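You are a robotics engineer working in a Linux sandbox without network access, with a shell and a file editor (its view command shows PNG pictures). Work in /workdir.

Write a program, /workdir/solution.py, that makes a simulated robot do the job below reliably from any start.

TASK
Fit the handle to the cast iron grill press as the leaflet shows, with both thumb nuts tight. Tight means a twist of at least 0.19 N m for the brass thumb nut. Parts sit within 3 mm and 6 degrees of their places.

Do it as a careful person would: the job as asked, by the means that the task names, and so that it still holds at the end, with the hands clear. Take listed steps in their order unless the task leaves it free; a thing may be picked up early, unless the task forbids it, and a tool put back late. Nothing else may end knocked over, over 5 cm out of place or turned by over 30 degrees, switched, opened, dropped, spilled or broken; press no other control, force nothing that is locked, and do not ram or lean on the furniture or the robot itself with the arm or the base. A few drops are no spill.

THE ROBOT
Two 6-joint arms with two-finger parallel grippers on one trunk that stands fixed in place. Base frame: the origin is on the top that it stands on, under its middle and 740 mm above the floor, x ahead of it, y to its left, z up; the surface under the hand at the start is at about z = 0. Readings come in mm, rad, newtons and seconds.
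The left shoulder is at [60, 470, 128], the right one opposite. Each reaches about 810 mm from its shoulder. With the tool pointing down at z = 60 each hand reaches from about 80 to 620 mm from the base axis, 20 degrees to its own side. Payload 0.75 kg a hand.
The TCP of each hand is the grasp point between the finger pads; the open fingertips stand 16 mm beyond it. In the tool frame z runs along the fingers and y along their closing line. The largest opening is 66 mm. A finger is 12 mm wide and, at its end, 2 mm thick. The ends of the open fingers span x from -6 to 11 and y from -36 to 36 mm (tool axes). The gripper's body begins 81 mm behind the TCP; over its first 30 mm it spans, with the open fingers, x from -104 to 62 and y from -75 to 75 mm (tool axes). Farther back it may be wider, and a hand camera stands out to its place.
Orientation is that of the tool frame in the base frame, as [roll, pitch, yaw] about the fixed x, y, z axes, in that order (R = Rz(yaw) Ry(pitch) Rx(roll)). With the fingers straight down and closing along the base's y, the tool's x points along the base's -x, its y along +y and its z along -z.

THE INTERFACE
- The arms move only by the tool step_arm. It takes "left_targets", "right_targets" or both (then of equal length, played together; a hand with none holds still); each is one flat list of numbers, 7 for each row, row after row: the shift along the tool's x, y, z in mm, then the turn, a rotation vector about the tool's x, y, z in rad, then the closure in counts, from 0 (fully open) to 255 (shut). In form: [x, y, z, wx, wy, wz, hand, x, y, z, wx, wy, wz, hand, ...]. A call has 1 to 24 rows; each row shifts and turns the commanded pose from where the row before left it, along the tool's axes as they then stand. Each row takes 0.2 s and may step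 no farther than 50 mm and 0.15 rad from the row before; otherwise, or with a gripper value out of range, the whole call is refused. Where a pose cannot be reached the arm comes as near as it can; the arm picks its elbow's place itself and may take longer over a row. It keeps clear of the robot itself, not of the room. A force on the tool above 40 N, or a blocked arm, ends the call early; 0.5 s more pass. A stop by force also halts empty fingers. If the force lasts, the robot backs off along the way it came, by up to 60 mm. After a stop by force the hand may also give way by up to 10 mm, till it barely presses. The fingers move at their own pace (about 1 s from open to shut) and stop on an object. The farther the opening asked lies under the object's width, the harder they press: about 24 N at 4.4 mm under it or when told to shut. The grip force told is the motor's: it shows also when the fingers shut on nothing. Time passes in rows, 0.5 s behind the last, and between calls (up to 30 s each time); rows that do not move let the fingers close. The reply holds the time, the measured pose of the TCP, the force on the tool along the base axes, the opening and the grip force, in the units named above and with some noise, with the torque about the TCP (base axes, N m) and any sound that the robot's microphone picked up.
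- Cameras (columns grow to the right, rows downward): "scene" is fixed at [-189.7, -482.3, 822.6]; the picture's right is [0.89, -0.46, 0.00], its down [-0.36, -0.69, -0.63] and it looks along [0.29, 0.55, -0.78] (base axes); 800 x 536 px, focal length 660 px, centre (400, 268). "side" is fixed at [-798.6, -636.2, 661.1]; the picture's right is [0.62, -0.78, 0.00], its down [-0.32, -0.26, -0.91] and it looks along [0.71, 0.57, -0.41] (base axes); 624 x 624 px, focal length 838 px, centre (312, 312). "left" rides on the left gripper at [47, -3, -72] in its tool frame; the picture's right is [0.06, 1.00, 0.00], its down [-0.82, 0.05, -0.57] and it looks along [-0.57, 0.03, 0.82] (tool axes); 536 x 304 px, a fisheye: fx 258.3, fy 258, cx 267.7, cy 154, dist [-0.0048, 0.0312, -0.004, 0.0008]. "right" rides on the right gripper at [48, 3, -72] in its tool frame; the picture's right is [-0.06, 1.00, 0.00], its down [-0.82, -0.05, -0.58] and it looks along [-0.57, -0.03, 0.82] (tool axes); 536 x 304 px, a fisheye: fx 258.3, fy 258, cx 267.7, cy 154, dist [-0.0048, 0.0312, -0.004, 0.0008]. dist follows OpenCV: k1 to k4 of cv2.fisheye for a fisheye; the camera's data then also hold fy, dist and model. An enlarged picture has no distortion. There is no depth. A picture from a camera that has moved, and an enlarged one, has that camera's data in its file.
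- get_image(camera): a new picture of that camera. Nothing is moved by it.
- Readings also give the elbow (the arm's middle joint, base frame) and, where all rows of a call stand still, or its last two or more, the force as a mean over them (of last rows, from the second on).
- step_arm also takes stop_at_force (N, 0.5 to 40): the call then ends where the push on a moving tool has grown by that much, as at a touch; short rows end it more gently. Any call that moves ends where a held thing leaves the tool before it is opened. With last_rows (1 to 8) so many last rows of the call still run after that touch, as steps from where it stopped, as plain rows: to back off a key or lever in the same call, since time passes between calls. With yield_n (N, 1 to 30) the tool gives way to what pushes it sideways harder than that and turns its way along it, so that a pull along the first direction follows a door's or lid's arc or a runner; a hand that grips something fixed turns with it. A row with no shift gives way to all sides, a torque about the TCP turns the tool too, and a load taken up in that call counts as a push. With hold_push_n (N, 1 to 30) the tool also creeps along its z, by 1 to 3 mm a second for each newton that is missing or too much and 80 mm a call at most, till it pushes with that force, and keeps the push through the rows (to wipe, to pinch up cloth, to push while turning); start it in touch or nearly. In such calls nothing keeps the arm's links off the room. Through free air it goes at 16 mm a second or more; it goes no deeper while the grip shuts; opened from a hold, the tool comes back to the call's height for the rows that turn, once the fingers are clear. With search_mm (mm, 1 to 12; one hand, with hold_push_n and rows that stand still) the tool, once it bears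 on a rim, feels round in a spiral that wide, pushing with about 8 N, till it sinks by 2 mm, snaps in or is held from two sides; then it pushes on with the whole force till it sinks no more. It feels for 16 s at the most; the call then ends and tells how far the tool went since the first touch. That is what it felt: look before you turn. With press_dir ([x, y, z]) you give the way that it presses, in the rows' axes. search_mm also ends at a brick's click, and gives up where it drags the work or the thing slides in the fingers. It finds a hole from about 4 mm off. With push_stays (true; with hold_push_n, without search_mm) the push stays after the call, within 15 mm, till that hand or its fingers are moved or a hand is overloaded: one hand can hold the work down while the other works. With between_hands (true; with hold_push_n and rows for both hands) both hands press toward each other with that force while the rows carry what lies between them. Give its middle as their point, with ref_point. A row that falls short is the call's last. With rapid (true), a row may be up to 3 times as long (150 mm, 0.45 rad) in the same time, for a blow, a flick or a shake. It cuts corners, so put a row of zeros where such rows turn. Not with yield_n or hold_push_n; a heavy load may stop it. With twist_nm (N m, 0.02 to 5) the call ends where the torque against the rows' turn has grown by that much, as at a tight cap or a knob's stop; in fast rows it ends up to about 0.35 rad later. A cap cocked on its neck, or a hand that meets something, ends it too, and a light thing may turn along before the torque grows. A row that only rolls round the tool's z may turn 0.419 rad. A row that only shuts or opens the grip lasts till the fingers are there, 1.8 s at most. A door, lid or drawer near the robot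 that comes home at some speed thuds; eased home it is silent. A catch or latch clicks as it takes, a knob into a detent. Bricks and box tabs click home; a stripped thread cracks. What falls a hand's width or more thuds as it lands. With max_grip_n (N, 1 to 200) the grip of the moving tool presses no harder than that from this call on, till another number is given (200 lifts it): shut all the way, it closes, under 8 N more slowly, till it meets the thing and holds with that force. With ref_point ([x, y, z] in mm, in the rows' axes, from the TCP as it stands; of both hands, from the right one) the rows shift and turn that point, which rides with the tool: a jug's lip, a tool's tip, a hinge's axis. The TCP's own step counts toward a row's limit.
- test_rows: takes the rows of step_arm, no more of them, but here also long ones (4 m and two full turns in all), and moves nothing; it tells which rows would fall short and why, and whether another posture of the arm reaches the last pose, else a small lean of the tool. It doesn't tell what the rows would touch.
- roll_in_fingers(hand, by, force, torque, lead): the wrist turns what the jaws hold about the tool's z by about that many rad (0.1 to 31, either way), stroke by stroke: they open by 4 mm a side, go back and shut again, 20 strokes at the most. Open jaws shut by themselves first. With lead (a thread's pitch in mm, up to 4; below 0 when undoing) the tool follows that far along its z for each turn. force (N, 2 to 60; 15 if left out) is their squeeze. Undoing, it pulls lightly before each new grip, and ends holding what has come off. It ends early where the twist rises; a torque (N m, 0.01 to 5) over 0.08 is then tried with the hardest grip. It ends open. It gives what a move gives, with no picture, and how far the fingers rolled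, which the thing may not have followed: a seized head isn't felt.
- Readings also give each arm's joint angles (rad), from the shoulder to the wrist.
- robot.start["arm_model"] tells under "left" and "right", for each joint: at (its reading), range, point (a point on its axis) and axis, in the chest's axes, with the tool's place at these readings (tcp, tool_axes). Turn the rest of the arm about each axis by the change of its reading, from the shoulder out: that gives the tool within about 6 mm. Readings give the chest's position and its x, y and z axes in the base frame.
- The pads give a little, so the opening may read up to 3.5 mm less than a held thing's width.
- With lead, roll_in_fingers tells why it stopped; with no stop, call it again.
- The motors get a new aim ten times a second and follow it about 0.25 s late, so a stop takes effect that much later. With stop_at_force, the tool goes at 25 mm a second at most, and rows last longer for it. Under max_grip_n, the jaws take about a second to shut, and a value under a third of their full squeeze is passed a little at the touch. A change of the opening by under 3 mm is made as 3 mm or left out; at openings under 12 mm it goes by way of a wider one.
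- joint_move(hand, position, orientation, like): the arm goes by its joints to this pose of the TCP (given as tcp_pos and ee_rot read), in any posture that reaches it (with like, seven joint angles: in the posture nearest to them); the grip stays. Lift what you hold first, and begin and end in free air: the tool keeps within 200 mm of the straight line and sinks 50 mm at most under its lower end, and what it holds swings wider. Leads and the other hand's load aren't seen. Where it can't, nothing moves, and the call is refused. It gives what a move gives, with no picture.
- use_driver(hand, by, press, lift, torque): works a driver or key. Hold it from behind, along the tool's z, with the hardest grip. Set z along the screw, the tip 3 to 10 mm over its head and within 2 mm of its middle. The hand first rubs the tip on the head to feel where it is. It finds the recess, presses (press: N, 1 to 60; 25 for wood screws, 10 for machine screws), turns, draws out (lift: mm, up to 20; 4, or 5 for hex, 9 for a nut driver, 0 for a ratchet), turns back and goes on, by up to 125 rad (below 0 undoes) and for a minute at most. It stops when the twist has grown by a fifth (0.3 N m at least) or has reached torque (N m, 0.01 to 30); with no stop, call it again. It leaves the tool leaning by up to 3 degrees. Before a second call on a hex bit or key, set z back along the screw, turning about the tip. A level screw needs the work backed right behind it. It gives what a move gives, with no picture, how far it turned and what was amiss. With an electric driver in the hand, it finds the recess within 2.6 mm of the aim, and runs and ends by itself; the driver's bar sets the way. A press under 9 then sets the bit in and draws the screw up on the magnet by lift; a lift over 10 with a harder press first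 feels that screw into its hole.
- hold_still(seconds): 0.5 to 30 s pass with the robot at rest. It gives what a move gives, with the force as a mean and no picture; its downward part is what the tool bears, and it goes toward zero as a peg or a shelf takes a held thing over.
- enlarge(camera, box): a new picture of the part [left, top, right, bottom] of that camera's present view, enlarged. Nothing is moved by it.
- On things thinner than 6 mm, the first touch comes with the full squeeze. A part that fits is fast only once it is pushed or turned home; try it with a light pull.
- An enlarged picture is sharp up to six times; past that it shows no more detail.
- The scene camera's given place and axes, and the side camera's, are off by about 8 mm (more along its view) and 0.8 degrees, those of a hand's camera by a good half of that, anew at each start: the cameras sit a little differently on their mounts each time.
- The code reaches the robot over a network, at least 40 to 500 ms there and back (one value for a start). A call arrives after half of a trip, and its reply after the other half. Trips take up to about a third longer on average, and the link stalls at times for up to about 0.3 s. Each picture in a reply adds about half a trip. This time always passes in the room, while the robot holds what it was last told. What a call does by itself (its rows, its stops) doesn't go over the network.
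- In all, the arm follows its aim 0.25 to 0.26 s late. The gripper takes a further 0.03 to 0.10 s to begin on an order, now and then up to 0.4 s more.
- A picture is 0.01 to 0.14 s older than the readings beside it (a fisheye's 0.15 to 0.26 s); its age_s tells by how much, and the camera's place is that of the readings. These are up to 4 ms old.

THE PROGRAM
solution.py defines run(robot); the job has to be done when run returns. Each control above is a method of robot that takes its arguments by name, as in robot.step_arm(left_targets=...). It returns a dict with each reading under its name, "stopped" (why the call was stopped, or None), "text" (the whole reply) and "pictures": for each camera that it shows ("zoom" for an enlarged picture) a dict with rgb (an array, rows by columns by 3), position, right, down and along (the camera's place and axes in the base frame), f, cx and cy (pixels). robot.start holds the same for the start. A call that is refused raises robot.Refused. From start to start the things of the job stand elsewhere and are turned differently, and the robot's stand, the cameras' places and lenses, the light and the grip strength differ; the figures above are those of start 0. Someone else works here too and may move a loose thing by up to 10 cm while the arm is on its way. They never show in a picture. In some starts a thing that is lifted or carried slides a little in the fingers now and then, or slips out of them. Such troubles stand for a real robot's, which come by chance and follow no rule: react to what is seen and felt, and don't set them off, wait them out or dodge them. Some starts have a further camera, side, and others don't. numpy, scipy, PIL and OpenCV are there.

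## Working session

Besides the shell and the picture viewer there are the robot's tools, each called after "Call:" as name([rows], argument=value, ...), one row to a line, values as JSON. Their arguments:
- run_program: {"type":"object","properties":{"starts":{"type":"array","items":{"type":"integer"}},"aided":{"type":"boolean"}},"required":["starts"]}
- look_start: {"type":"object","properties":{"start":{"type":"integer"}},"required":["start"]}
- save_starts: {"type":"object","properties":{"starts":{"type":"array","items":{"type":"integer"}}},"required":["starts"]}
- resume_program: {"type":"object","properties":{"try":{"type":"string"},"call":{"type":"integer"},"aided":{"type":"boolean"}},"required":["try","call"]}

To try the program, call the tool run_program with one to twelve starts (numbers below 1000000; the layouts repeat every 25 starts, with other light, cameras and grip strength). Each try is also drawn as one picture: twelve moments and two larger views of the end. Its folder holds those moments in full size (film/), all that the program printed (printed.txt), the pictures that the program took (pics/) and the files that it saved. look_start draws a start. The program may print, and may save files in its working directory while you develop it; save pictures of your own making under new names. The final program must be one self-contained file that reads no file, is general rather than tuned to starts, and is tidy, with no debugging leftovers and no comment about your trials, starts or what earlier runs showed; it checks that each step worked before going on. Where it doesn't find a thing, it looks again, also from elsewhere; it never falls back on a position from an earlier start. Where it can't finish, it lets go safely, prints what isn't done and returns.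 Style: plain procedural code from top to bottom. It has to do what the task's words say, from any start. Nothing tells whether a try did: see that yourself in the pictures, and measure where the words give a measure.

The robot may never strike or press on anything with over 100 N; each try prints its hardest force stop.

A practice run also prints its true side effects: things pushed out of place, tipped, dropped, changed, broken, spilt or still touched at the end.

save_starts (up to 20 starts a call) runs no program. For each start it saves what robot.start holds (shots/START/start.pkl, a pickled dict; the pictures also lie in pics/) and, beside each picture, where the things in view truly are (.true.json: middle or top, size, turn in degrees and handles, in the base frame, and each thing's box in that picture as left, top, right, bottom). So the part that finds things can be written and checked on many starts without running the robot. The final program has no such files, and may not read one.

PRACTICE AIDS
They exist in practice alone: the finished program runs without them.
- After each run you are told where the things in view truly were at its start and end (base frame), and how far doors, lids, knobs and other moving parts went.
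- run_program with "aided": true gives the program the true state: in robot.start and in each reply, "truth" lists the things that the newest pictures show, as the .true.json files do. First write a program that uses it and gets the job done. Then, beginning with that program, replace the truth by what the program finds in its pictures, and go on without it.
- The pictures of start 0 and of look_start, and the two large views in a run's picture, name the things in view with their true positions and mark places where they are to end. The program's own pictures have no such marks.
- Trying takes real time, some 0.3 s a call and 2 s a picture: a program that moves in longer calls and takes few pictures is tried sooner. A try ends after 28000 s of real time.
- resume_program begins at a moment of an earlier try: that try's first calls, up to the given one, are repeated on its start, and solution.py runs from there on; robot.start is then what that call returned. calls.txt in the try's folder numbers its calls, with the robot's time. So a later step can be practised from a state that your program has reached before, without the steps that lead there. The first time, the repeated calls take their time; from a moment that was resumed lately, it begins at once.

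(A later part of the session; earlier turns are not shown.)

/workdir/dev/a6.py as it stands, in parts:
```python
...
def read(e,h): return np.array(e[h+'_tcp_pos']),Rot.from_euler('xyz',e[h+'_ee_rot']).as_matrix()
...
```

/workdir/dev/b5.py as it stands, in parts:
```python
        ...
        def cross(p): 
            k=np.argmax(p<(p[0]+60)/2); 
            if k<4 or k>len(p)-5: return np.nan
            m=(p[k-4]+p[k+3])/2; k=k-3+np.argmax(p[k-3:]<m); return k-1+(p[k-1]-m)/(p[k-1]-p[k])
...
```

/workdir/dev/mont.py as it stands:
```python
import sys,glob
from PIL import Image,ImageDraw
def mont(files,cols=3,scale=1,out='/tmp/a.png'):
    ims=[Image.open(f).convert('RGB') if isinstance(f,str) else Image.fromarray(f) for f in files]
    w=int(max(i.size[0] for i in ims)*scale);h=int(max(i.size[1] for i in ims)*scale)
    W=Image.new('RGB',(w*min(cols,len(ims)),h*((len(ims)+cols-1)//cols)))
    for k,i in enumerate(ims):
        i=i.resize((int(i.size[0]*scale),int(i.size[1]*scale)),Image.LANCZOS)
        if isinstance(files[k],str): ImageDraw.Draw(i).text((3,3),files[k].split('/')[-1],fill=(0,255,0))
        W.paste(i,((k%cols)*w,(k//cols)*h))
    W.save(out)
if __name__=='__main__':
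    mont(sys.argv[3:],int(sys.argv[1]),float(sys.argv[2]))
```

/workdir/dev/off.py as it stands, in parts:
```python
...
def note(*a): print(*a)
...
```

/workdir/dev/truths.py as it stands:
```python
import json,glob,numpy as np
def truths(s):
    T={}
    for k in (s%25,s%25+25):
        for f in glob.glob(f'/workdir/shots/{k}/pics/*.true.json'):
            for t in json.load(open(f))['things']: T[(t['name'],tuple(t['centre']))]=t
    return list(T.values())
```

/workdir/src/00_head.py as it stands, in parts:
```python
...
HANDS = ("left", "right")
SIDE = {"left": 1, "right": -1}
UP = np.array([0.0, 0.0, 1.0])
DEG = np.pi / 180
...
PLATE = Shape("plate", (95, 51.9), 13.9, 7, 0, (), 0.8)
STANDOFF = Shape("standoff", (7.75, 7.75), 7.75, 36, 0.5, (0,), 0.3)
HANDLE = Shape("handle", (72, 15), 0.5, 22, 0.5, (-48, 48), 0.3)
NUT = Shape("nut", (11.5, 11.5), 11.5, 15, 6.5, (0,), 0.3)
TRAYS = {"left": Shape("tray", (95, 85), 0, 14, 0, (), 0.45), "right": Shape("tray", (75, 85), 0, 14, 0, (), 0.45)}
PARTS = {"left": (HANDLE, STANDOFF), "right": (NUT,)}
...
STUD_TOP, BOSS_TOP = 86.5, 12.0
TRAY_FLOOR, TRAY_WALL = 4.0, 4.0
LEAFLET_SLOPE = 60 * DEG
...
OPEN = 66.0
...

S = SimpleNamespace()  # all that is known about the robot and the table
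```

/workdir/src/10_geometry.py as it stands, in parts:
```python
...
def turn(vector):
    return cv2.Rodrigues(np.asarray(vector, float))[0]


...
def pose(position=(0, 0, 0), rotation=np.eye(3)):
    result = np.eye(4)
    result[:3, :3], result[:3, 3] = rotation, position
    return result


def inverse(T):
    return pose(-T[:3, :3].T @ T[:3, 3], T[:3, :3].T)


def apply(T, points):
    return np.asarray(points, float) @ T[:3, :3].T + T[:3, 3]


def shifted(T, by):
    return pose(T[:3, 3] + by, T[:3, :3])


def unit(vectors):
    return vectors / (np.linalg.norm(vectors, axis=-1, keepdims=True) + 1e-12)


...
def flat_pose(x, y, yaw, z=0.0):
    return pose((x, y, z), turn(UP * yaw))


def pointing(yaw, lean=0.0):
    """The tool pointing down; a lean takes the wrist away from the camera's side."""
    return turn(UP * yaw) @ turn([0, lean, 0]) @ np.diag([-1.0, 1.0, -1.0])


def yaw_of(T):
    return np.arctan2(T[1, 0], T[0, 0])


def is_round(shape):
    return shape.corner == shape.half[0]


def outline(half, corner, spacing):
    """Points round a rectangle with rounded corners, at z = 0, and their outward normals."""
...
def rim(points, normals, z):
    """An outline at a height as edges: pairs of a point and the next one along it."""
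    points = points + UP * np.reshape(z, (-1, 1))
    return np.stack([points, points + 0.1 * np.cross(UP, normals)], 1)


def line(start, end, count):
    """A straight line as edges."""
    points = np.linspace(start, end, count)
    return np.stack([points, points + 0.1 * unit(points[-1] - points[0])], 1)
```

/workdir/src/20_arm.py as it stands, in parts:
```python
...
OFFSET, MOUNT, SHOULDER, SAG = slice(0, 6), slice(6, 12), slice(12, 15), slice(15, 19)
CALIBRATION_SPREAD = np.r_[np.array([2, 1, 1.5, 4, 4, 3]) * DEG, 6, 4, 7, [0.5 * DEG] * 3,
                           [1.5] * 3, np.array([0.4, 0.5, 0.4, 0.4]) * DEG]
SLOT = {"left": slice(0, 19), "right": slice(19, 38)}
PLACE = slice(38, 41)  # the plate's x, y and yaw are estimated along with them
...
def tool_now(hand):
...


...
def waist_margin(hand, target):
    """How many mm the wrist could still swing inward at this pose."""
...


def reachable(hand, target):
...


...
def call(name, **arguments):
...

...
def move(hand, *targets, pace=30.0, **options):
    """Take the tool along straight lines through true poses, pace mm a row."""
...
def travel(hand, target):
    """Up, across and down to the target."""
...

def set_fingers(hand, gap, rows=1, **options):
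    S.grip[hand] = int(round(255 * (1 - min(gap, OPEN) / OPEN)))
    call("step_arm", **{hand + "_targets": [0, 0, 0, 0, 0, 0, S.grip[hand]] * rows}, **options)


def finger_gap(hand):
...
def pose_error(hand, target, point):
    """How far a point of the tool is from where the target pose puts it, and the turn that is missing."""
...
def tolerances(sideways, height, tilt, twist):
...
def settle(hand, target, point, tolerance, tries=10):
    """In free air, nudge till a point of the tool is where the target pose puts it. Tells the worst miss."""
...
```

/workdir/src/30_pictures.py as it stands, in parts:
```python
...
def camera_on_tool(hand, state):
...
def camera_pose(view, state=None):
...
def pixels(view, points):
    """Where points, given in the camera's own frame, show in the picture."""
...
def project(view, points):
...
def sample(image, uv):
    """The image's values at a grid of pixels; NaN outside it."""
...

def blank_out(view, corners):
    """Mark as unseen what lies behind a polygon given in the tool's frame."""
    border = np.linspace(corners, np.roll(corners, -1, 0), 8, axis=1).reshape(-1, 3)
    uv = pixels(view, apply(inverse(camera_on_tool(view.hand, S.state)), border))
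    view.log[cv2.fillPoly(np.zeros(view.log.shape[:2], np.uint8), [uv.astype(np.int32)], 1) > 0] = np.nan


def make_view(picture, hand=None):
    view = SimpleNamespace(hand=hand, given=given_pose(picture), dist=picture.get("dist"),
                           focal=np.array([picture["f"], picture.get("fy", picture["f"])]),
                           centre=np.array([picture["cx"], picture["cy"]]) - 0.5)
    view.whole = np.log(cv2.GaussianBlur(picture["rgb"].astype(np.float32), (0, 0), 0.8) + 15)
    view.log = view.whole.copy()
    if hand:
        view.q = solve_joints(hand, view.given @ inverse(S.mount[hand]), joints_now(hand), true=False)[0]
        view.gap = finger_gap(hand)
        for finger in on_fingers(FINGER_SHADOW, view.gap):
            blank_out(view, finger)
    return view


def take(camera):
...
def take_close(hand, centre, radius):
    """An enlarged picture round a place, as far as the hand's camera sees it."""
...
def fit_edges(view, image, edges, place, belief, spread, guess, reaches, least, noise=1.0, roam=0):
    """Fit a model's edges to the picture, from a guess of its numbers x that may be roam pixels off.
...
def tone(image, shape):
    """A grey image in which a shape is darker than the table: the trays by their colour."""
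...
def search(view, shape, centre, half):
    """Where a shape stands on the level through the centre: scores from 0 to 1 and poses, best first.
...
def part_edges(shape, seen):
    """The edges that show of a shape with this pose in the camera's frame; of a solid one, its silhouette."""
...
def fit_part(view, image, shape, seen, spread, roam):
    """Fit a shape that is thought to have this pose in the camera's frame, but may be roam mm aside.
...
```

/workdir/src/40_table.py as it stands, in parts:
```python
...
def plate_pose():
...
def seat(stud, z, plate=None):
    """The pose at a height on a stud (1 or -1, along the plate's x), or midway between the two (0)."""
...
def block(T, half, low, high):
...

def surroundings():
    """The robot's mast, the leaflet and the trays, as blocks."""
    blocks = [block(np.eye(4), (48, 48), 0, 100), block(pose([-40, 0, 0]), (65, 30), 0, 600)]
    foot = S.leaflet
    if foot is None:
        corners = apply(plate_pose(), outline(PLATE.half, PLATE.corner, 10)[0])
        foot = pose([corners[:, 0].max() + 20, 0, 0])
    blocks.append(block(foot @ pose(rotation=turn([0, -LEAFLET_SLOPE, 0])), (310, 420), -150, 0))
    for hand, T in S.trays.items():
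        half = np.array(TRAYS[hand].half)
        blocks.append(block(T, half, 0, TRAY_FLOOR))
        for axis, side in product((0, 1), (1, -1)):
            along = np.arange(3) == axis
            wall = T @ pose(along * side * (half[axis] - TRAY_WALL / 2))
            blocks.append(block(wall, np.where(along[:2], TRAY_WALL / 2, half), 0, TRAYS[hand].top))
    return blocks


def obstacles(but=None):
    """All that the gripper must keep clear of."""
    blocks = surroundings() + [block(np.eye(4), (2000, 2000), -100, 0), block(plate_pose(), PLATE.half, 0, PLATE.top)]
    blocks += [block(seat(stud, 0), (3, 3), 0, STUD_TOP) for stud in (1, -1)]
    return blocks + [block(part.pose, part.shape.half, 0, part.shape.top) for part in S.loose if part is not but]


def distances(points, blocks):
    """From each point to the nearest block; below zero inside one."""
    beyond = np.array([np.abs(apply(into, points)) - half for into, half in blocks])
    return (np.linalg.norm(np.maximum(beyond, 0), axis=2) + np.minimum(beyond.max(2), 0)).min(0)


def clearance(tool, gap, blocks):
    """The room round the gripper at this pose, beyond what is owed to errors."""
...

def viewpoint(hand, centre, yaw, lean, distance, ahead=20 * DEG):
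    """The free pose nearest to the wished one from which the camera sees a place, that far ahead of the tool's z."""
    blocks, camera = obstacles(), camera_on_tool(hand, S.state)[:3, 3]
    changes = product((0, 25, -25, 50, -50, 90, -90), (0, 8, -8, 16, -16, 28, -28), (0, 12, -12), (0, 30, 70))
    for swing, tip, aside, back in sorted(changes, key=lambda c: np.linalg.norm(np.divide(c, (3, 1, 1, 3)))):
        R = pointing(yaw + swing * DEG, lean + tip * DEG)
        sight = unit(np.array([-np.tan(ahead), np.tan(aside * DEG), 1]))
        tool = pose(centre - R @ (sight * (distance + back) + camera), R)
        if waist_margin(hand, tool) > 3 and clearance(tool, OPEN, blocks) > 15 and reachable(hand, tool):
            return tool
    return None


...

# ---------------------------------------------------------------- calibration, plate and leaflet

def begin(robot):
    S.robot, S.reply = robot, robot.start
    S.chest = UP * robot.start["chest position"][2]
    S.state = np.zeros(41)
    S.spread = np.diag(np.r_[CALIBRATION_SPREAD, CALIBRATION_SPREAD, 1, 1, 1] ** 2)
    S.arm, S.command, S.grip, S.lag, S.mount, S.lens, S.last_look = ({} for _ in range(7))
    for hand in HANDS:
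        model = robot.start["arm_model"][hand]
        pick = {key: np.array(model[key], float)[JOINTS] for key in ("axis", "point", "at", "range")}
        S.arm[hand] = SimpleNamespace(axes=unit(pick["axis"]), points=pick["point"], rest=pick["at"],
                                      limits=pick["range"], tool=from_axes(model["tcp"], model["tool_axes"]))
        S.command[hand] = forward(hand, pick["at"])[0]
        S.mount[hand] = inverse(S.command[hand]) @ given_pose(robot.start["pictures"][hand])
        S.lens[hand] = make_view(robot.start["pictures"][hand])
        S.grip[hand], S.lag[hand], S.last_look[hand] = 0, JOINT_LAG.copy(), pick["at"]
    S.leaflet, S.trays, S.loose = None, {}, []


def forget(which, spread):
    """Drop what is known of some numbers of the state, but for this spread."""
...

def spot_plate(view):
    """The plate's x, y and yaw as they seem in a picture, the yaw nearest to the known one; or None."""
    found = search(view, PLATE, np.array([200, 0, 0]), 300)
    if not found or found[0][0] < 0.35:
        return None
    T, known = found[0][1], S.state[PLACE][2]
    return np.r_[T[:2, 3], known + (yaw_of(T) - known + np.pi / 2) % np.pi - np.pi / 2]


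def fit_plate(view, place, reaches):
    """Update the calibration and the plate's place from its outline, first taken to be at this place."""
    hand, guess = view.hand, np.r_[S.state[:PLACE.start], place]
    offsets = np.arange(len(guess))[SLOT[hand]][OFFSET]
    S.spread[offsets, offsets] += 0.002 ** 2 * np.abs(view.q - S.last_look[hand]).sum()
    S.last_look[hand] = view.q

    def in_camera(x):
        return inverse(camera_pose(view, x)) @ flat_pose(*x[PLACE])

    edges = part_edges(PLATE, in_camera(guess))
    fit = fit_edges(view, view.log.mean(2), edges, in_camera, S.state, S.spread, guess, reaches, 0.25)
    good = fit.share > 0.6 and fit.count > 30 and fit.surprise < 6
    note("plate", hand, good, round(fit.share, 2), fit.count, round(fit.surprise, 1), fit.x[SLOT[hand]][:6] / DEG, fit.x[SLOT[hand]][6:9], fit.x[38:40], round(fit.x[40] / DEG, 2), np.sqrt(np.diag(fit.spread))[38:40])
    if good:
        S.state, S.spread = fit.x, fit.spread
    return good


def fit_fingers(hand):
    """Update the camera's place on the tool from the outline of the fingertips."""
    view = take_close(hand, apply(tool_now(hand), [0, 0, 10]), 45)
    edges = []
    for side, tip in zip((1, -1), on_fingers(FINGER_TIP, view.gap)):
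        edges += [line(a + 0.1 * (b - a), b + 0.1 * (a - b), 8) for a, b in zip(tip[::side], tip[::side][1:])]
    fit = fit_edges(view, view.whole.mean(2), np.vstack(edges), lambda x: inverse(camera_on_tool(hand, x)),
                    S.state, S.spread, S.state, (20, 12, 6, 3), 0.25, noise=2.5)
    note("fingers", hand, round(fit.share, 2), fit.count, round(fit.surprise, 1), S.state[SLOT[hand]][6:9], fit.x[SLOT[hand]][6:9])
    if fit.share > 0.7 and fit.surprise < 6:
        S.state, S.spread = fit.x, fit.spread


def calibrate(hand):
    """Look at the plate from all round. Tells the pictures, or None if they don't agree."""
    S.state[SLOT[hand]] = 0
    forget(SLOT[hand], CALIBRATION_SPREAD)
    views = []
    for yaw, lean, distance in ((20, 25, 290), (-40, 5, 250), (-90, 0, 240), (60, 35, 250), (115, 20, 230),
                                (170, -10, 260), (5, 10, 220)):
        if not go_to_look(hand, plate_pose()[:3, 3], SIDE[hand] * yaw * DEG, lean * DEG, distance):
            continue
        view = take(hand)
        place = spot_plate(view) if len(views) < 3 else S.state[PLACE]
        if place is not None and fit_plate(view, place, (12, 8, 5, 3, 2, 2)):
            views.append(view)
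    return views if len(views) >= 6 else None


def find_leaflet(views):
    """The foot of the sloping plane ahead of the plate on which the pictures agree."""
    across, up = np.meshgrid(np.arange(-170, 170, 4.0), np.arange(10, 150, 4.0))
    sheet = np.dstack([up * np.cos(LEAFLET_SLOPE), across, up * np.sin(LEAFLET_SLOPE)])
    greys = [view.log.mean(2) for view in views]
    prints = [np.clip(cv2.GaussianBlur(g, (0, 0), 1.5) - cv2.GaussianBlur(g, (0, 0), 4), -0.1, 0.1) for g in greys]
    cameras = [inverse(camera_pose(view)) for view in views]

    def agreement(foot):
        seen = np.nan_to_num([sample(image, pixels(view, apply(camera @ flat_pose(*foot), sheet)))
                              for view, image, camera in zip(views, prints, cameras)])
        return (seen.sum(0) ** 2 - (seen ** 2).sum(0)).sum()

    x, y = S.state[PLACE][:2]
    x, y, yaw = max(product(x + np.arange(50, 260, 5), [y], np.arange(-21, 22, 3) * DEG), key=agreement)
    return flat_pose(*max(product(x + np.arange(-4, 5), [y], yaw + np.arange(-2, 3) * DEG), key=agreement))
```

```bash
cd /workdir && python3 - <<'E'
s=open('src/30_pictures.py').read()
s=s.replace('''def blank_out(view, corners):
    """Mark as unseen what lies behind a polygon given in the tool's frame."""
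    border = np.linspace(corners, np.roll(corners, -1, 0), 8, axis=1).reshape(-1, 3)
    uv = pixels(view, apply(inverse(camera_on_tool(view.hand, S.state)), border))
    view.log[cv2.fillPoly(np.zeros(view.log.shape[:2], np.uint8), [uv.astype(np.int32)], 1) > 0] = np.nan
''','''def blank_out(view, corners):
    """Mark as unseen what lies behind a polygon given in the tool's frame."""
    border = np.linspace(corners, np.roll(corners, -1, 0), 8, axis=1).reshape(-1, 3)
    uv = pixels(view, apply(inverse(camera_on_tool(view.hand, S.state)), border))
    view.log[cv2.fillPoly(np.zeros(view.log.shape[:2], np.uint8), [uv.astype(np.int32)], 1) > 0] = np.nan


def blank_out_part(view, part):
    points, normals = outline(part.shape.half, part.shape.corner, 5)
    low, high = (apply(part.pose, points + 1.5 * normals + UP * z) for z in (-1, part.shape.top + 1))
    for corners in (high, *np.stack([low, high, np.roll(high, 1, 0), np.roll(low, 1, 0)], 1)):
        blank_out(view, corners)


def shows(view, points):
    return np.isfinite(sample(view.log, project(view, points)[None])).all()
''')
s=s.replace('''            blank_out(view, finger)
    return view''','''            blank_out(view, finger)
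        if hand in S.held:
            blank_out_part(view, S.held[hand])
    return view''')
open('src/30_pictures.py','w').write(s)

s=open('src/40_table.py').read()
s=s.replace('''    S.leaflet, S.trays, S.loose = None, {}, []''','''    S.leaflet, S.trays, S.loose, S.held = None, {}, [], {}''')
a=s.index('def viewpoint'); b=s.index('# ---------------------------------------------------------------- calibration')
s=s[:a]+'''def viewpoint(hand, centre, yaw, lean, distance, ahead=20, asides=(0, 12, -12)):
    """The free pose nearest to the wished one from which the camera sees a place.

    Ahead and aside are the degrees by which it is to show off the tool's z.
    """
    blocks, camera = obstacles(), camera_on_tool(hand, S.state)[:3, 3]
    changes = product((0, 25, -25, 50, -50, 90, -90), (0, 8, -8, 16, -16, 28, -28), asides, (0, 30, 70))
    for swing, tip, aside, back in sorted(changes, key=lambda c: np.linalg.norm(np.divide(c, (3, 1, 1, 3)))):
        R = pointing(yaw + swing * DEG, lean + tip * DEG)
        sight = unit(np.array([-np.tan(ahead * DEG), np.tan(aside * DEG), 1]))
        tool = pose(centre - R @ (sight * (distance + back) + camera), R)
        if waist_margin(hand, tool) > 3 and clearance(tool, OPEN, blocks) > 15 and reachable(hand, tool):
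            return tool
    return None


def go_to_look(hand, centre, yaw, lean, distance, **options):
    tool = viewpoint(hand, centre, yaw, lean, distance, **options)
    return tool is not None and travel(hand, tool)


'''+s[b:]
a=s.index('def spot_plate'); b=s.index('def fit_fingers')
s=s[:a]+'''def spot_plate(view):
    """Places (x, y, yaw) at which the plate may be in a picture, best first; each yaw the nearer to the known one."""
    known = S.state[PLACE][2]
    return [np.r_[T[:2, 3], known + (yaw_of(T) - known + np.pi / 2) % np.pi - np.pi / 2]
            for score, T in search(view, PLATE, np.array([200, 0, 0]), 300)[:3] if score > 0.25]


def allow_for_drift(view):
    """The joints' offsets change a little with the posture."""
    offsets = np.arange(len(S.state))[SLOT[view.hand]][OFFSET]
    S.spread[offsets, offsets] += 0.002 ** 2 * np.abs(view.q - S.last_look[view.hand]).sum()
    S.last_look[view.hand] = view.q


def plate_in_camera(view, state):
    return inverse(camera_pose(view, state)) @ flat_pose(*state[PLACE])


def fit_plate(view, place):
    """Update the calibration and the plate's place from its outline, first taken to be at this place."""
    allow_for_drift(view)
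    guess = np.r_[S.state[:PLACE.start], place]
    fit = fit_edges(view, tone(view.log, PLATE), part_edges(PLATE, plate_in_camera(view, guess)),
                    lambda x: plate_in_camera(view, x), S.state, S.spread, guess, (12, 8, 5, 3, 2, 2), 0.25)
    good = fit.share > 0.65 and fit.count > 25 and fit.surprise < 6
    hand = view.hand; note("plate", hand, good, round(fit.share, 2), fit.count, round(fit.surprise, 1), fit.x[SLOT[hand]][:6] / DEG, fit.x[SLOT[hand]][6:9], fit.x[38:40], round(fit.x[40] / DEG, 2))
    if good:
        S.state, S.spread = fit.x, fit.spread
    return good


def fit_stud(hand, stud):
    """Update the calibration and the plate's place from a close picture of a stud's tip."""
    view = take_close(hand, seat(stud, STUD_TOP - 4)[:3, 3], 20)
    allow_for_drift(view)
    centre = np.array([stud * HANDLE.holes[1], 0, 0])
    camera = inverse(plate_in_camera(view, S.state))[:3, 3] - centre
    ring, sideways = outline((1, 1), 1, 0.2)[0], unit(np.cross(UP, camera))
    far = ring[ring @ camera < 3]
    edges = [rim(centre + 2 * ring, ring, STUD_TOP), rim(centre + 3 * far, far, STUD_TOP - 1)]
    edges += [line(foot + UP * (STUD_TOP - 2), foot + UP * (STUD_TOP - 12), 8)
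              for foot in (centre + 3 * sideways, centre - 3 * sideways)]
    scale = view.focal[0] / np.linalg.norm(camera - UP * STUD_TOP)
    fit = fit_edges(view, view.log, np.vstack(edges), lambda x: plate_in_camera(view, x), S.state, S.spread,
                    S.state, (4, 3, 2), 0.04, noise=1.5, roam=4 * scale)
    good = fit.share > 0.65 and fit.count > 30 and fit.surprise < 6
    note("stud", stud, good, round(fit.share, 2), fit.count, round(fit.surprise, 1), apply(plate_in_camera(view, fit.x), centre + UP * STUD_TOP) - apply(plate_in_camera(view, S.state), centre + UP * STUD_TOP))
    if good:
        S.state, S.spread = fit.x, fit.spread
    return good


'''+s[b:]
a=s.index('def calibrate'); b=s.index('def find_leaflet')
s=s[:a]+'''def calibrate(hand):
    """Look at the plate from all round. Tells the pictures, or None if they don't agree."""
    S.state[SLOT[hand]] = 0
    forget(SLOT[hand], CALIBRATION_SPREAD)
    looks, views = [(20, 25, 310), (-40, 5, 250), (-90, 0, 240), (60, 35, 250), (115, 20, 230), (170, -10, 260),
                    (5, 10, 220)], []
    for _ in range(len(looks) + 3):
        yaw, lean, distance = looks.pop(0)
        seen = go_to_look(hand, plate_pose()[:3, 3], SIDE[hand] * yaw * DEG, lean * DEG, distance)
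        view = take(hand)
        if seen and any(fit_plate(view, place) for place in (spot_plate(view) if len(views) < 3 else [S.state[PLACE]])):
            views.append(view)
        else:
            looks.append((yaw + 15, lean, distance + 20))
        if not looks:
            break
    return views if len(views) >= 6 else None


'''+s[b:]
open('src/40_table.py','w').write(s)

s=open('src/20_arm.py').read()
s=s.replace('''def set_fingers(hand, gap, rows=1, **options):
    S.grip[hand] = int(round(255 * (1 - min(gap, OPEN) / OPEN)))
    call("step_arm", **{hand + "_targets": [0, 0, 0, 0, 0, 0, S.grip[hand]] * rows}, **options)
''','''def set_fingers(hand, gap):
    S.grip[hand] = int(round(255 * (1 - min(gap, OPEN) / OPEN)))
    call("step_arm", **{hand + "_targets": [0, 0, 0, 0, 0, 0, S.grip[hand]]})
''')
open('src/20_arm.py','w').write(s)
s=open('src/10_geometry.py').read()
s=s.replace('''def is_round(''','''def yaw_and_lean(tool):
    yaw = np.arctan2(-tool[0, 1], tool[1, 1])
    return yaw, np.arctan2(-tool[:3, 2] @ turn(UP * yaw)[:, 0], -tool[2, 2])


def is_round(''')
open('src/10_geometry.py','w').write(s)
E
cat > src/50_parts.py <<'E'
# ---------------------------------------------------------------- the loose parts

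def top_of(part):
    return apply(part.pose, UP * part.shape.top)


def footprint(shape, T, z):
    return apply(T, outline(shape.half, shape.corner, 5)[0] + UP * z)


def standing(x, y, yaw):
    """The pose of a part that stands there, in a tray or on the table."""
    inside = [(np.abs(apply(inverse(T), [x, y, 0])[:2]) < TRAYS[hand].half).all() for hand, T in S.trays.items()]
    return flat_pose(x, y, yaw, TRAY_FLOOR * any(inside))


def refit(view, shape, T, roam):
    """The pose of a part or tray on the table as a picture shows it, and the share of its edges that fit."""
    fit = fit_part(view, view.log, shape, inverse(camera_pose(view)) @ T,
                   (4, 4, 1.0, 0.01, 0.01, 0.01 if is_round(shape) else 3), roam)
    return T @ fit.change, fit.share * (fit.count > 25)


def look_over(hand, centre, distance):
    """Look at a place on this hand's side, and bring what is known of the tray and the parts there up to date."""
    if not go_to_look(hand, centre, 0, 20 * DEG, distance):
        return []
    view, level = take_close(hand, centre, 400), centre * [1, 1, 0]
    guesses = [T for score, T in search(view, TRAYS[hand], level, 250)[:1] if score > 0.4]
    for T in [S.trays[hand], *guesses] if hand in S.trays else guesses:
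        T, share = refit(view, TRAYS[hand], T, 0)
        if share > 0.7:
            S.trays[hand] = flat_pose(*T[:2, 3], yaw_of(T))
            break
    taken, found = [leaflet_block(), block(plate_pose(), np.add(PLATE.half, 3), 0, 99)], []
    for shape in PARTS[hand]:
        for score, T in search(view, shape, level + 2 * UP, 0.7 * distance)[:6]:
            if score > 0.45 and distances(footprint(shape, T, 2), taken).min() > -3:
                T, share = refit(view, shape, standing(*T[:2, 3], yaw_of(T)), 0)
                if score + share > 1.3:
                    found.append(SimpleNamespace(shape=shape, pose=T, score=score + share))
                    taken.append(block(T, shape.half, -10, 99))
    S.loose = found + [part for part in S.loose if part.shape not in PARTS[hand] or not (
        shows(view, footprint(part.shape, part.pose, part.shape.top)) or distances([top_of(part)], taken)[0] < 3)]
    note("look", hand, centre[:2], [(p.shape.name, p.pose[:3, 3].round(1).tolist(), round(float(p.score), 2)) for p in found], len(S.loose), S.trays[hand][:2, 3] if hand in S.trays else None)
    return found


def search_spots(hand):
    return [np.array([x, SIDE[hand] * y, 0.0]) for x, y in
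            ((120, 210), (210, 170), (40, 220), (120, 90), (130, 330), (300, 220), (-40, 170), (210, 0), (280, 330))]


def find(hand, shape):
    """A loose part of this shape, as seen just now from close by."""
    for spot in [None] + search_spots(hand):
        if spot is not None:
            look_over(hand, spot, 330)
        for known in sorted((part for part in S.loose if part.shape is shape), key=lambda part: -part.score)[:3]:
            for part in look_over(hand, top_of(known), 170 + shape.half[0] * 1.5):
                if part.shape is shape and np.linalg.norm(top_of(part) - top_of(known)) < 20:
                    return part
    raise Unfinished(f"no {shape.name} found")


# ---------------------------------------------------------------- grips

def grips(shape, leans):
    """Poses of the tool in a part's own frame, each with what speaks against it."""
    choices = {STANDOFF: [(0, 9, (3, 0, 6), 0)],
               HANDLE: [(x, depth, (3.5, 0, 10), abs(x) / 20 + (7 - depth) / 3)
                        for x in (0, 12, -12, 24, -24) for depth in (7, 4)],
               NUT: [(0, 4.3, (0, 0, 11), 0), (0, 3, (0, 0, 13), 0.8)]}
    for lean, (x, depth, pad, cost) in product(leans, choices[shape]):
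        R = pointing(0, lean * DEG)
        yield pose([x, 0, shape.top - depth] - R @ pad, R), cost + abs(lean) / 30


def stance(hand, shape, T, grip, blocks, spares=(7, 4.5, 3)):
    """The best way to have the open fingers round a part at pose T: its merit, the tool's pose, the fingers' gap."""
    ways = []
    for yaw in np.arange(0, 360, 15 if is_round(shape) else 180) * DEG:
        tool = T @ pose(rotation=turn(UP * yaw)) @ grip
        waist = waist_margin(hand, tool)
        for spare in spares if waist > 1 else ():
            gap = 2 * (shape.half[1] + spare)
            room = min(waist / 2, clearance(tool, gap, blocks), spare - 1.5)
            ways.append((room - 0.3 * abs(yaw_and_lean(tool)[0]), tool, gap))
    for merit, tool, gap in sorted(ways, key=lambda way: -way[0])[:12]:
        if reachable(hand, tool) and reachable(hand, shifted(tool, UP * 100)):
            return SimpleNamespace(merit=merit, tool=tool, gap=gap)
    return SimpleNamespace(merit=-np.inf)


def plan(hand, part, goal, leans):
    """The best way to take a part so that it can be set down at the goal; None if there is none."""
    blocks, best = obstacles(but=part), SimpleNamespace(merit=-1.0)
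    for grip, cost in sorted(grips(part.shape, leans), key=lambda choice: choice[1]):
        if best.merit > 4 - cost:
            break
        way = stance(hand, part.shape, part.pose, grip, blocks)
        if way.merit - cost > best.merit:
            way.merit = min(way.merit, 4, stance(hand, part.shape, goal, grip, blocks, (4.5,)).merit + 1) - cost
            best = max(best, way, key=lambda way: way.merit)
    return best if best.merit > -1 else None


def holds(hand, shape):
    return -3 < finger_gap(hand) - 2 * shape.half[1] < 1


def measure_held(hand):
    """Find how the part really sits in the fingers. False if it isn't seen there."""
    part = S.held[hand]
    view = take_close(hand, apply(tool_now(hand), top_of(part)), 1.2 * part.shape.half[0] + 15)
    seen = inverse(camera_on_tool(hand, S.state)) @ part.pose
    best = SimpleNamespace(count=0, share=0)
    for tilt, slide in ((0, 0), (0, 4), (0, -4), (12, 0), (-12, 0), (0, 9), (25, 0), (-25, 0)):
        guess = pose(UP * (part.shape.top - slide), turn([0, tilt * DEG, 0])) @ pose(-UP * part.shape.top)
        fit = fit_part(view, view.whole, part.shape, seen @ guess, (3, 0.7, 2, 0.5, 4, 0.5), 7)
        if fit.count > best.count:
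            best, change = fit, guess @ fit.change
        if best.share > 0.8:
            break
    note("held", round(best.share, 2), best.count, tilt, slide, best.x, finger_gap(hand))
    if best.share > 0.5:
        part.pose = part.pose @ change
    return best.share > 0.5


def pick(hand, part, way):
    """Take a part up. False if it isn't where it was, or doesn't come along."""
    shape, centre = part.shape, apply(inverse(way.tool), top_of(part))
    set_fingers(hand, way.gap)
    if not travel(hand, shifted(way.tool, UP * 45)):
        return False
    T, share = refit(take_close(hand, top_of(part), 1.2 * shape.half[0] + 20), shape, part.pose, 7)
    note("pick", shape.name, round(way.merit, 1), np.degrees(yaw_and_lean(way.tool)), way.gap, round(share, 2), T[:3, 3] - part.pose[:3, 3])
    if share < 0.55:
        return False
    tool = T @ inverse(part.pose) @ way.tool
    part.pose, close = T, tolerances(0.8, 1.2, 1, 1.5)
    move(hand, shifted(tool, UP * 24), pace=8)
    settle(hand, shifted(tool, UP * 24), centre, close)
    down = move(hand, tool, pace=6) and settle(hand, tool, centre, close, tries=4) < 3
    note("  down", down, pose_error(hand, tool, centre))
    if down:
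        set_fingers(hand, 0)
        S.held[hand] = SimpleNamespace(shape=shape, pose=inverse(tool) @ T)
        S.loose = [other for other in S.loose if other is not part]
        if not holds(hand, shape):
            let_go(hand)
    rise(hand, 55)
    return hand in S.held and check_held(hand)


def check_held(hand):
    if not holds(hand, S.held[hand].shape):
        del S.held[hand]
        return False
    return measure_held(hand)


def let_go(hand):
    set_fingers(hand, finger_gap(hand) + 10)
    S.held.pop(hand, None)


def rise(hand, height):
    move(hand, shifted(tool_now(hand), UP * height), pace=8)


def free_spot(hand, part):
    """A pose near a part at which it would stand clear of all else, where the hand can take it from straight above."""
    blocks = [b for b in obstacles(but=part)]
    spots = [standing(x, SIDE[hand] * y, yaw_of(part.pose)) for x in range(120, 300, 10) for y in range(110, 350, 10)]

    def merit(T):
        room = distances(footprint(part.shape, T, 40), blocks).min()
        room = min(room, distances(footprint(part.shape, T, 0) + UP * 8, [b for b in blocks if b[1][2] > 2.1 and b[1][0] < 1000]).min())
        return min(room, waist_margin(hand, T @ pose(UP * 20, pointing(0))), 28) - np.linalg.norm(T - part.pose) / 50

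    return max(spots, key=merit)


def put_down(hand, goal):
    """Stand the held part at a free place."""
    part = S.held[hand]
    way = stance(hand, part.shape, goal, inverse(part.pose), obstacles(), (4.5,))
    tool = way.tool if way.merit > -np.inf else goal @ inverse(part.pose)
    travel(hand, shifted(tool, UP * 15))
    settle(hand, shifted(tool, UP * 15), part.pose[:3, 3], tolerances(2, 1, 1, 3))
    move(hand, shifted(tool, UP * -0.5), pace=3)
    let_go(hand)
    S.loose.append(SimpleNamespace(shape=part.shape, pose=goal, score=2))
    rise(hand, 45)


def fetch(hand, shape, goal):
    """Get a part into the fingers, gripped so that it can be set at the goal. One that is hard to reach is moved first."""
    for _ in range(6):
        part = find(hand, shape)
        way = plan(hand, part, goal, (0,) if shape is NUT else range(-30, 31, 6))
        if way and pick(hand, part, way):
            return
        if not way:
            spot = free_spot(hand, part)
            way = plan(hand, part, spot, range(-52, 53, 4))
            note("stage", spot[:3, 3], way and way.merit)
            if way and pick(hand, part, way):
                put_down(hand, spot)
        if hand in S.held:
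            put_down(hand, free_spot(hand, part))
    raise Unfinished(f"the {shape.name} could not be picked up")

E
python3 - <<'E'
s=open('/workdir/src/40_table.py').read()
a=s.index('def surroundings'); b=s.index('    for hand, T in S.trays.items():')
s=s[:a]+'''def leaflet_block():
    """Till the leaflet has been found, it is taken to stand right behind the plate."""
    foot = S.leaflet
    if foot is None:
        corners = apply(plate_pose(), outline(PLATE.half, PLATE.corner, 10)[0])
        foot = pose([corners[:, 0].max() + 20, 0, 0])
    return block(foot @ pose(rotation=turn([0, -LEAFLET_SLOPE, 0])), (310, 420), -150, 0)


def surroundings():
    """The robot's mast, the leaflet and the trays' walls, as blocks."""
    blocks = [block(np.eye(4), (48, 48), 0, 100), block(pose([-40, 0, 0]), (65, 30), 0, 600), leaflet_block()]
'''+s[b:]
s=s.replace('''        blocks.append(block(T, half, 0, TRAY_FLOOR))
''','')
a=s.index('def obstacles'); b=s.index('def distances')
s=s[:a]+'''def things(but=None):
    """All that stands on the table."""
    blocks = surroundings() + [block(plate_pose(), PLATE.half, 0, PLATE.top)]
    blocks += [block(seat(stud, 0), (3, 3), 0, STUD_TOP) for stud in (1, -1)]
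    return blocks + [block(part.pose, part.shape.half, 0, part.shape.top) for part in S.loose if part is not but]


def obstacles(but=None):
    """All that the gripper must keep clear of."""
    floors = [block(T, TRAYS[hand].half, 0, TRAY_FLOOR) for hand, T in S.trays.items()]
    return things(but) + floors + [block(np.eye(4), (2000, 2000), -100, 0)]


'''+s[b:]
open('/workdir/src/40_table.py','w').write(s)
s=open('/workdir/src/50_parts.py').read()
s=s.replace("    blocks = [b for b in obstacles(but=part)]\n","    blocks = things(but=part)\n")
s=s.replace('''        room = distances(footprint(part.shape, T, 40), blocks).min()
        room = min(room, distances(footprint(part.shape, T, 0) + UP * 8, [b for b in blocks if b[1][2] > 2.1 and b[1][0] < 1000]).min())
''','''        room = distances(footprint(part.shape, T, 3), blocks).min()
''')
open('/workdir/src/50_parts.py','w').write(s)
s=open('/workdir/src/00_head.py').read()
s=s.replace('''S = SimpleNamespace()  # all that is known about the robot and the table
''','''S = SimpleNamespace()  # all that is known about the robot and the table


class Unfinished(Exception):
    """A step of the job could not be done."""
''')
open('/workdir/src/00_head.py','w').write(s)
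E
cd dev; cat > c5.py <<'E'
from off import *
import types
G=globals()
for top in (83.5,84.5,85.5,86.5):
  G['STUD_TOP']=top; E=[]
  for run in sorted(glob.glob('/workdir/runs/013_*')):
    run=os.path.basename(run); V=views(run,True)
    for h in HANDS:
        Z=[k for k,v in V.items() if v.hand==h and v.dist is None]
        if len(Z)<6: continue
        for k,stud in zip(Z[:2],(1,-1)):
            v=V[k]; S.state=v.state.copy(); S.spread=np.diag(np.r_[np.full(38,1e-4),2,2,1e-4]**2); S.last_look[h]=v.q
            G['take_close']=lambda *a:v; N=[]; G['note']=lambda *a:N.append(a)
            ok=fit_stud(h,stud); d=S.state[38:40]-v.state[38:40]; c=camera_pose(v)[:3,3]-seat(stud,top)[:3,3]
            E.append([ok,N[0][3],*(c[:2]/c[2]),*d])
  E=np.array(E,float); g=E[:,0]>0; A=E[g,2:4].ravel(); b=E[g,4:6].ravel()
  print(top,'ok',g.sum(),len(g),'share',np.percentile(E[:,1],[0,10,50]),'dz',-A@b/(A@A),'rms',b.std())
E
timeout 550 python3 c5.py
```

```text
Traceback (most recent call last):
  File "/workdir/dev/c5.py", line 14, in <module>
    ok=fit_stud(h,stud); d=S.state[38:40]-v.state[38:40]; c=camera_pose(v)[:3,3]-seat(stud,top)[:3,3]
  File "/workdir/src/40_table.py", line 146, in fit_stud
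    view = take_close(hand, seat(stud, STUD_TOP - 4)[:3, 3], 20)
  File "/workdir/src/30_pictures.py", line 95, in take_close
    reply = call("enlarge", camera=hand, box=[u - half, v - half, u + half, v + half])
  File "/workdir/src/20_arm.py", line 97, in call
    reply = getattr(S.robot, name)(**arguments)
            ~~~~~~~^^^^^^^^^^^^^^^
AttributeError: 'types.SimpleNamespace' object has no attribute 'enlarge'
```

```bash
cd /workdir/dev; sed -i 's/^G=globals()/import off; G=off.__dict__/' c5.py; timeout 550 python3 c5.py
```

```text
83.5 ok 46 46 share [0.81 0.85 0.94] dz 0.775848054891782 rms 0.5668270760416166
84.5 ok 46 46 share [0.84 0.87 0.95] dz -0.22416689377414634 rms 0.5596403432004536
85.5 ok 46 46 share [0.85 0.88 0.95] dz -1.2381822114642804 rms 0.5887973589153515
86.5 ok 46 46 share [0.85 0.89 0.95] dz -2.267638010210361 rms 0.650841447374122
```

```bash
cd /workdir/dev; cat > c6.py <<'E'
from off import *
print([t for t in truths(1) if 'plate' in t['name'] or 'nut' in t['name']])
R={}
for run in sorted(glob.glob('/workdir/runs/013_*')):
    run=os.path.basename(run); V=views(run,True)
    for h in HANDS:
        Z=[k for k,v in V.items() if v.hand==h and v.dist is None]
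        if len(Z)<6: continue
        for k in (Z[2],Z[4]):
            v=V[k]; cam=inverse(camera_pose(v))
            for shape,z in ((TRAYS[h],0),(HANDLE,4),(PLATE,0)):
                if shape is HANDLE and h=='right': continue
                F=search(v,shape,np.array([130,SIDE[h]*(200 if shape is not PLATE else 0),z]),200)
                if not F or F[0][0]<0.5: continue
                P=F[0][1]
                for it in range(2): f=fit_part(v,v.log,shape,cam@P,[8,8,8,.01,.01,3],0); P=P@f.change
                if f.share>.8 and f.spread[2,2]<1: R.setdefault((shape.name,h),[]).append(P[2,3]-z)
for k,v in R.items(): print(k,len(v),np.mean(v).round(2),np.std(v).round(2))
E
timeout 550 python3 c6.py
```

```text
[{'name': 'grill press plate', 'centre': [193.0, -34.0, 44.0], 'size': [190.0, 104.0, 87.0], 'yaw': -93.0, 'tilt': 0, 'foot_top_z': [0.0, 87.0], 'box': [42, -144, 251, -3]}, {'name': 'brass thumb nut', 'centre': [77.0, -226.0, 12.0], 'size': [24.0, 23.0, 15.0], 'yaw': -66.0, 'tilt': 0, 'foot_top_z': [4.0, 19.0]}, {'name': 'brass thumb nut', 'centre': [122.0, -273.0, 12.0], 'size': [24.0, 23.0, 15.0], 'yaw': 89.0, 'tilt': 0, 'foot_top_z': [4.0, 19.0]}, {'name': 'press nut tray', 'centre': [135.0, -265.0, 7.0], 'size': [150.0, 170.0, 14.0], 'yaw': -90.0, 'tilt': 0, 'foot_top_z': [0.0, 14.0], 'box': [-12, -119, 94, -3]}]
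('tray', 'left') 19 -2.6 3.12
('handle', 'left') 21 -1.59 1.59
('plate', 'left') 5 0.77 0.74
('tray', 'right') 19 -1.99 2.18
('plate', 'right') 13 0.73 0.61
```

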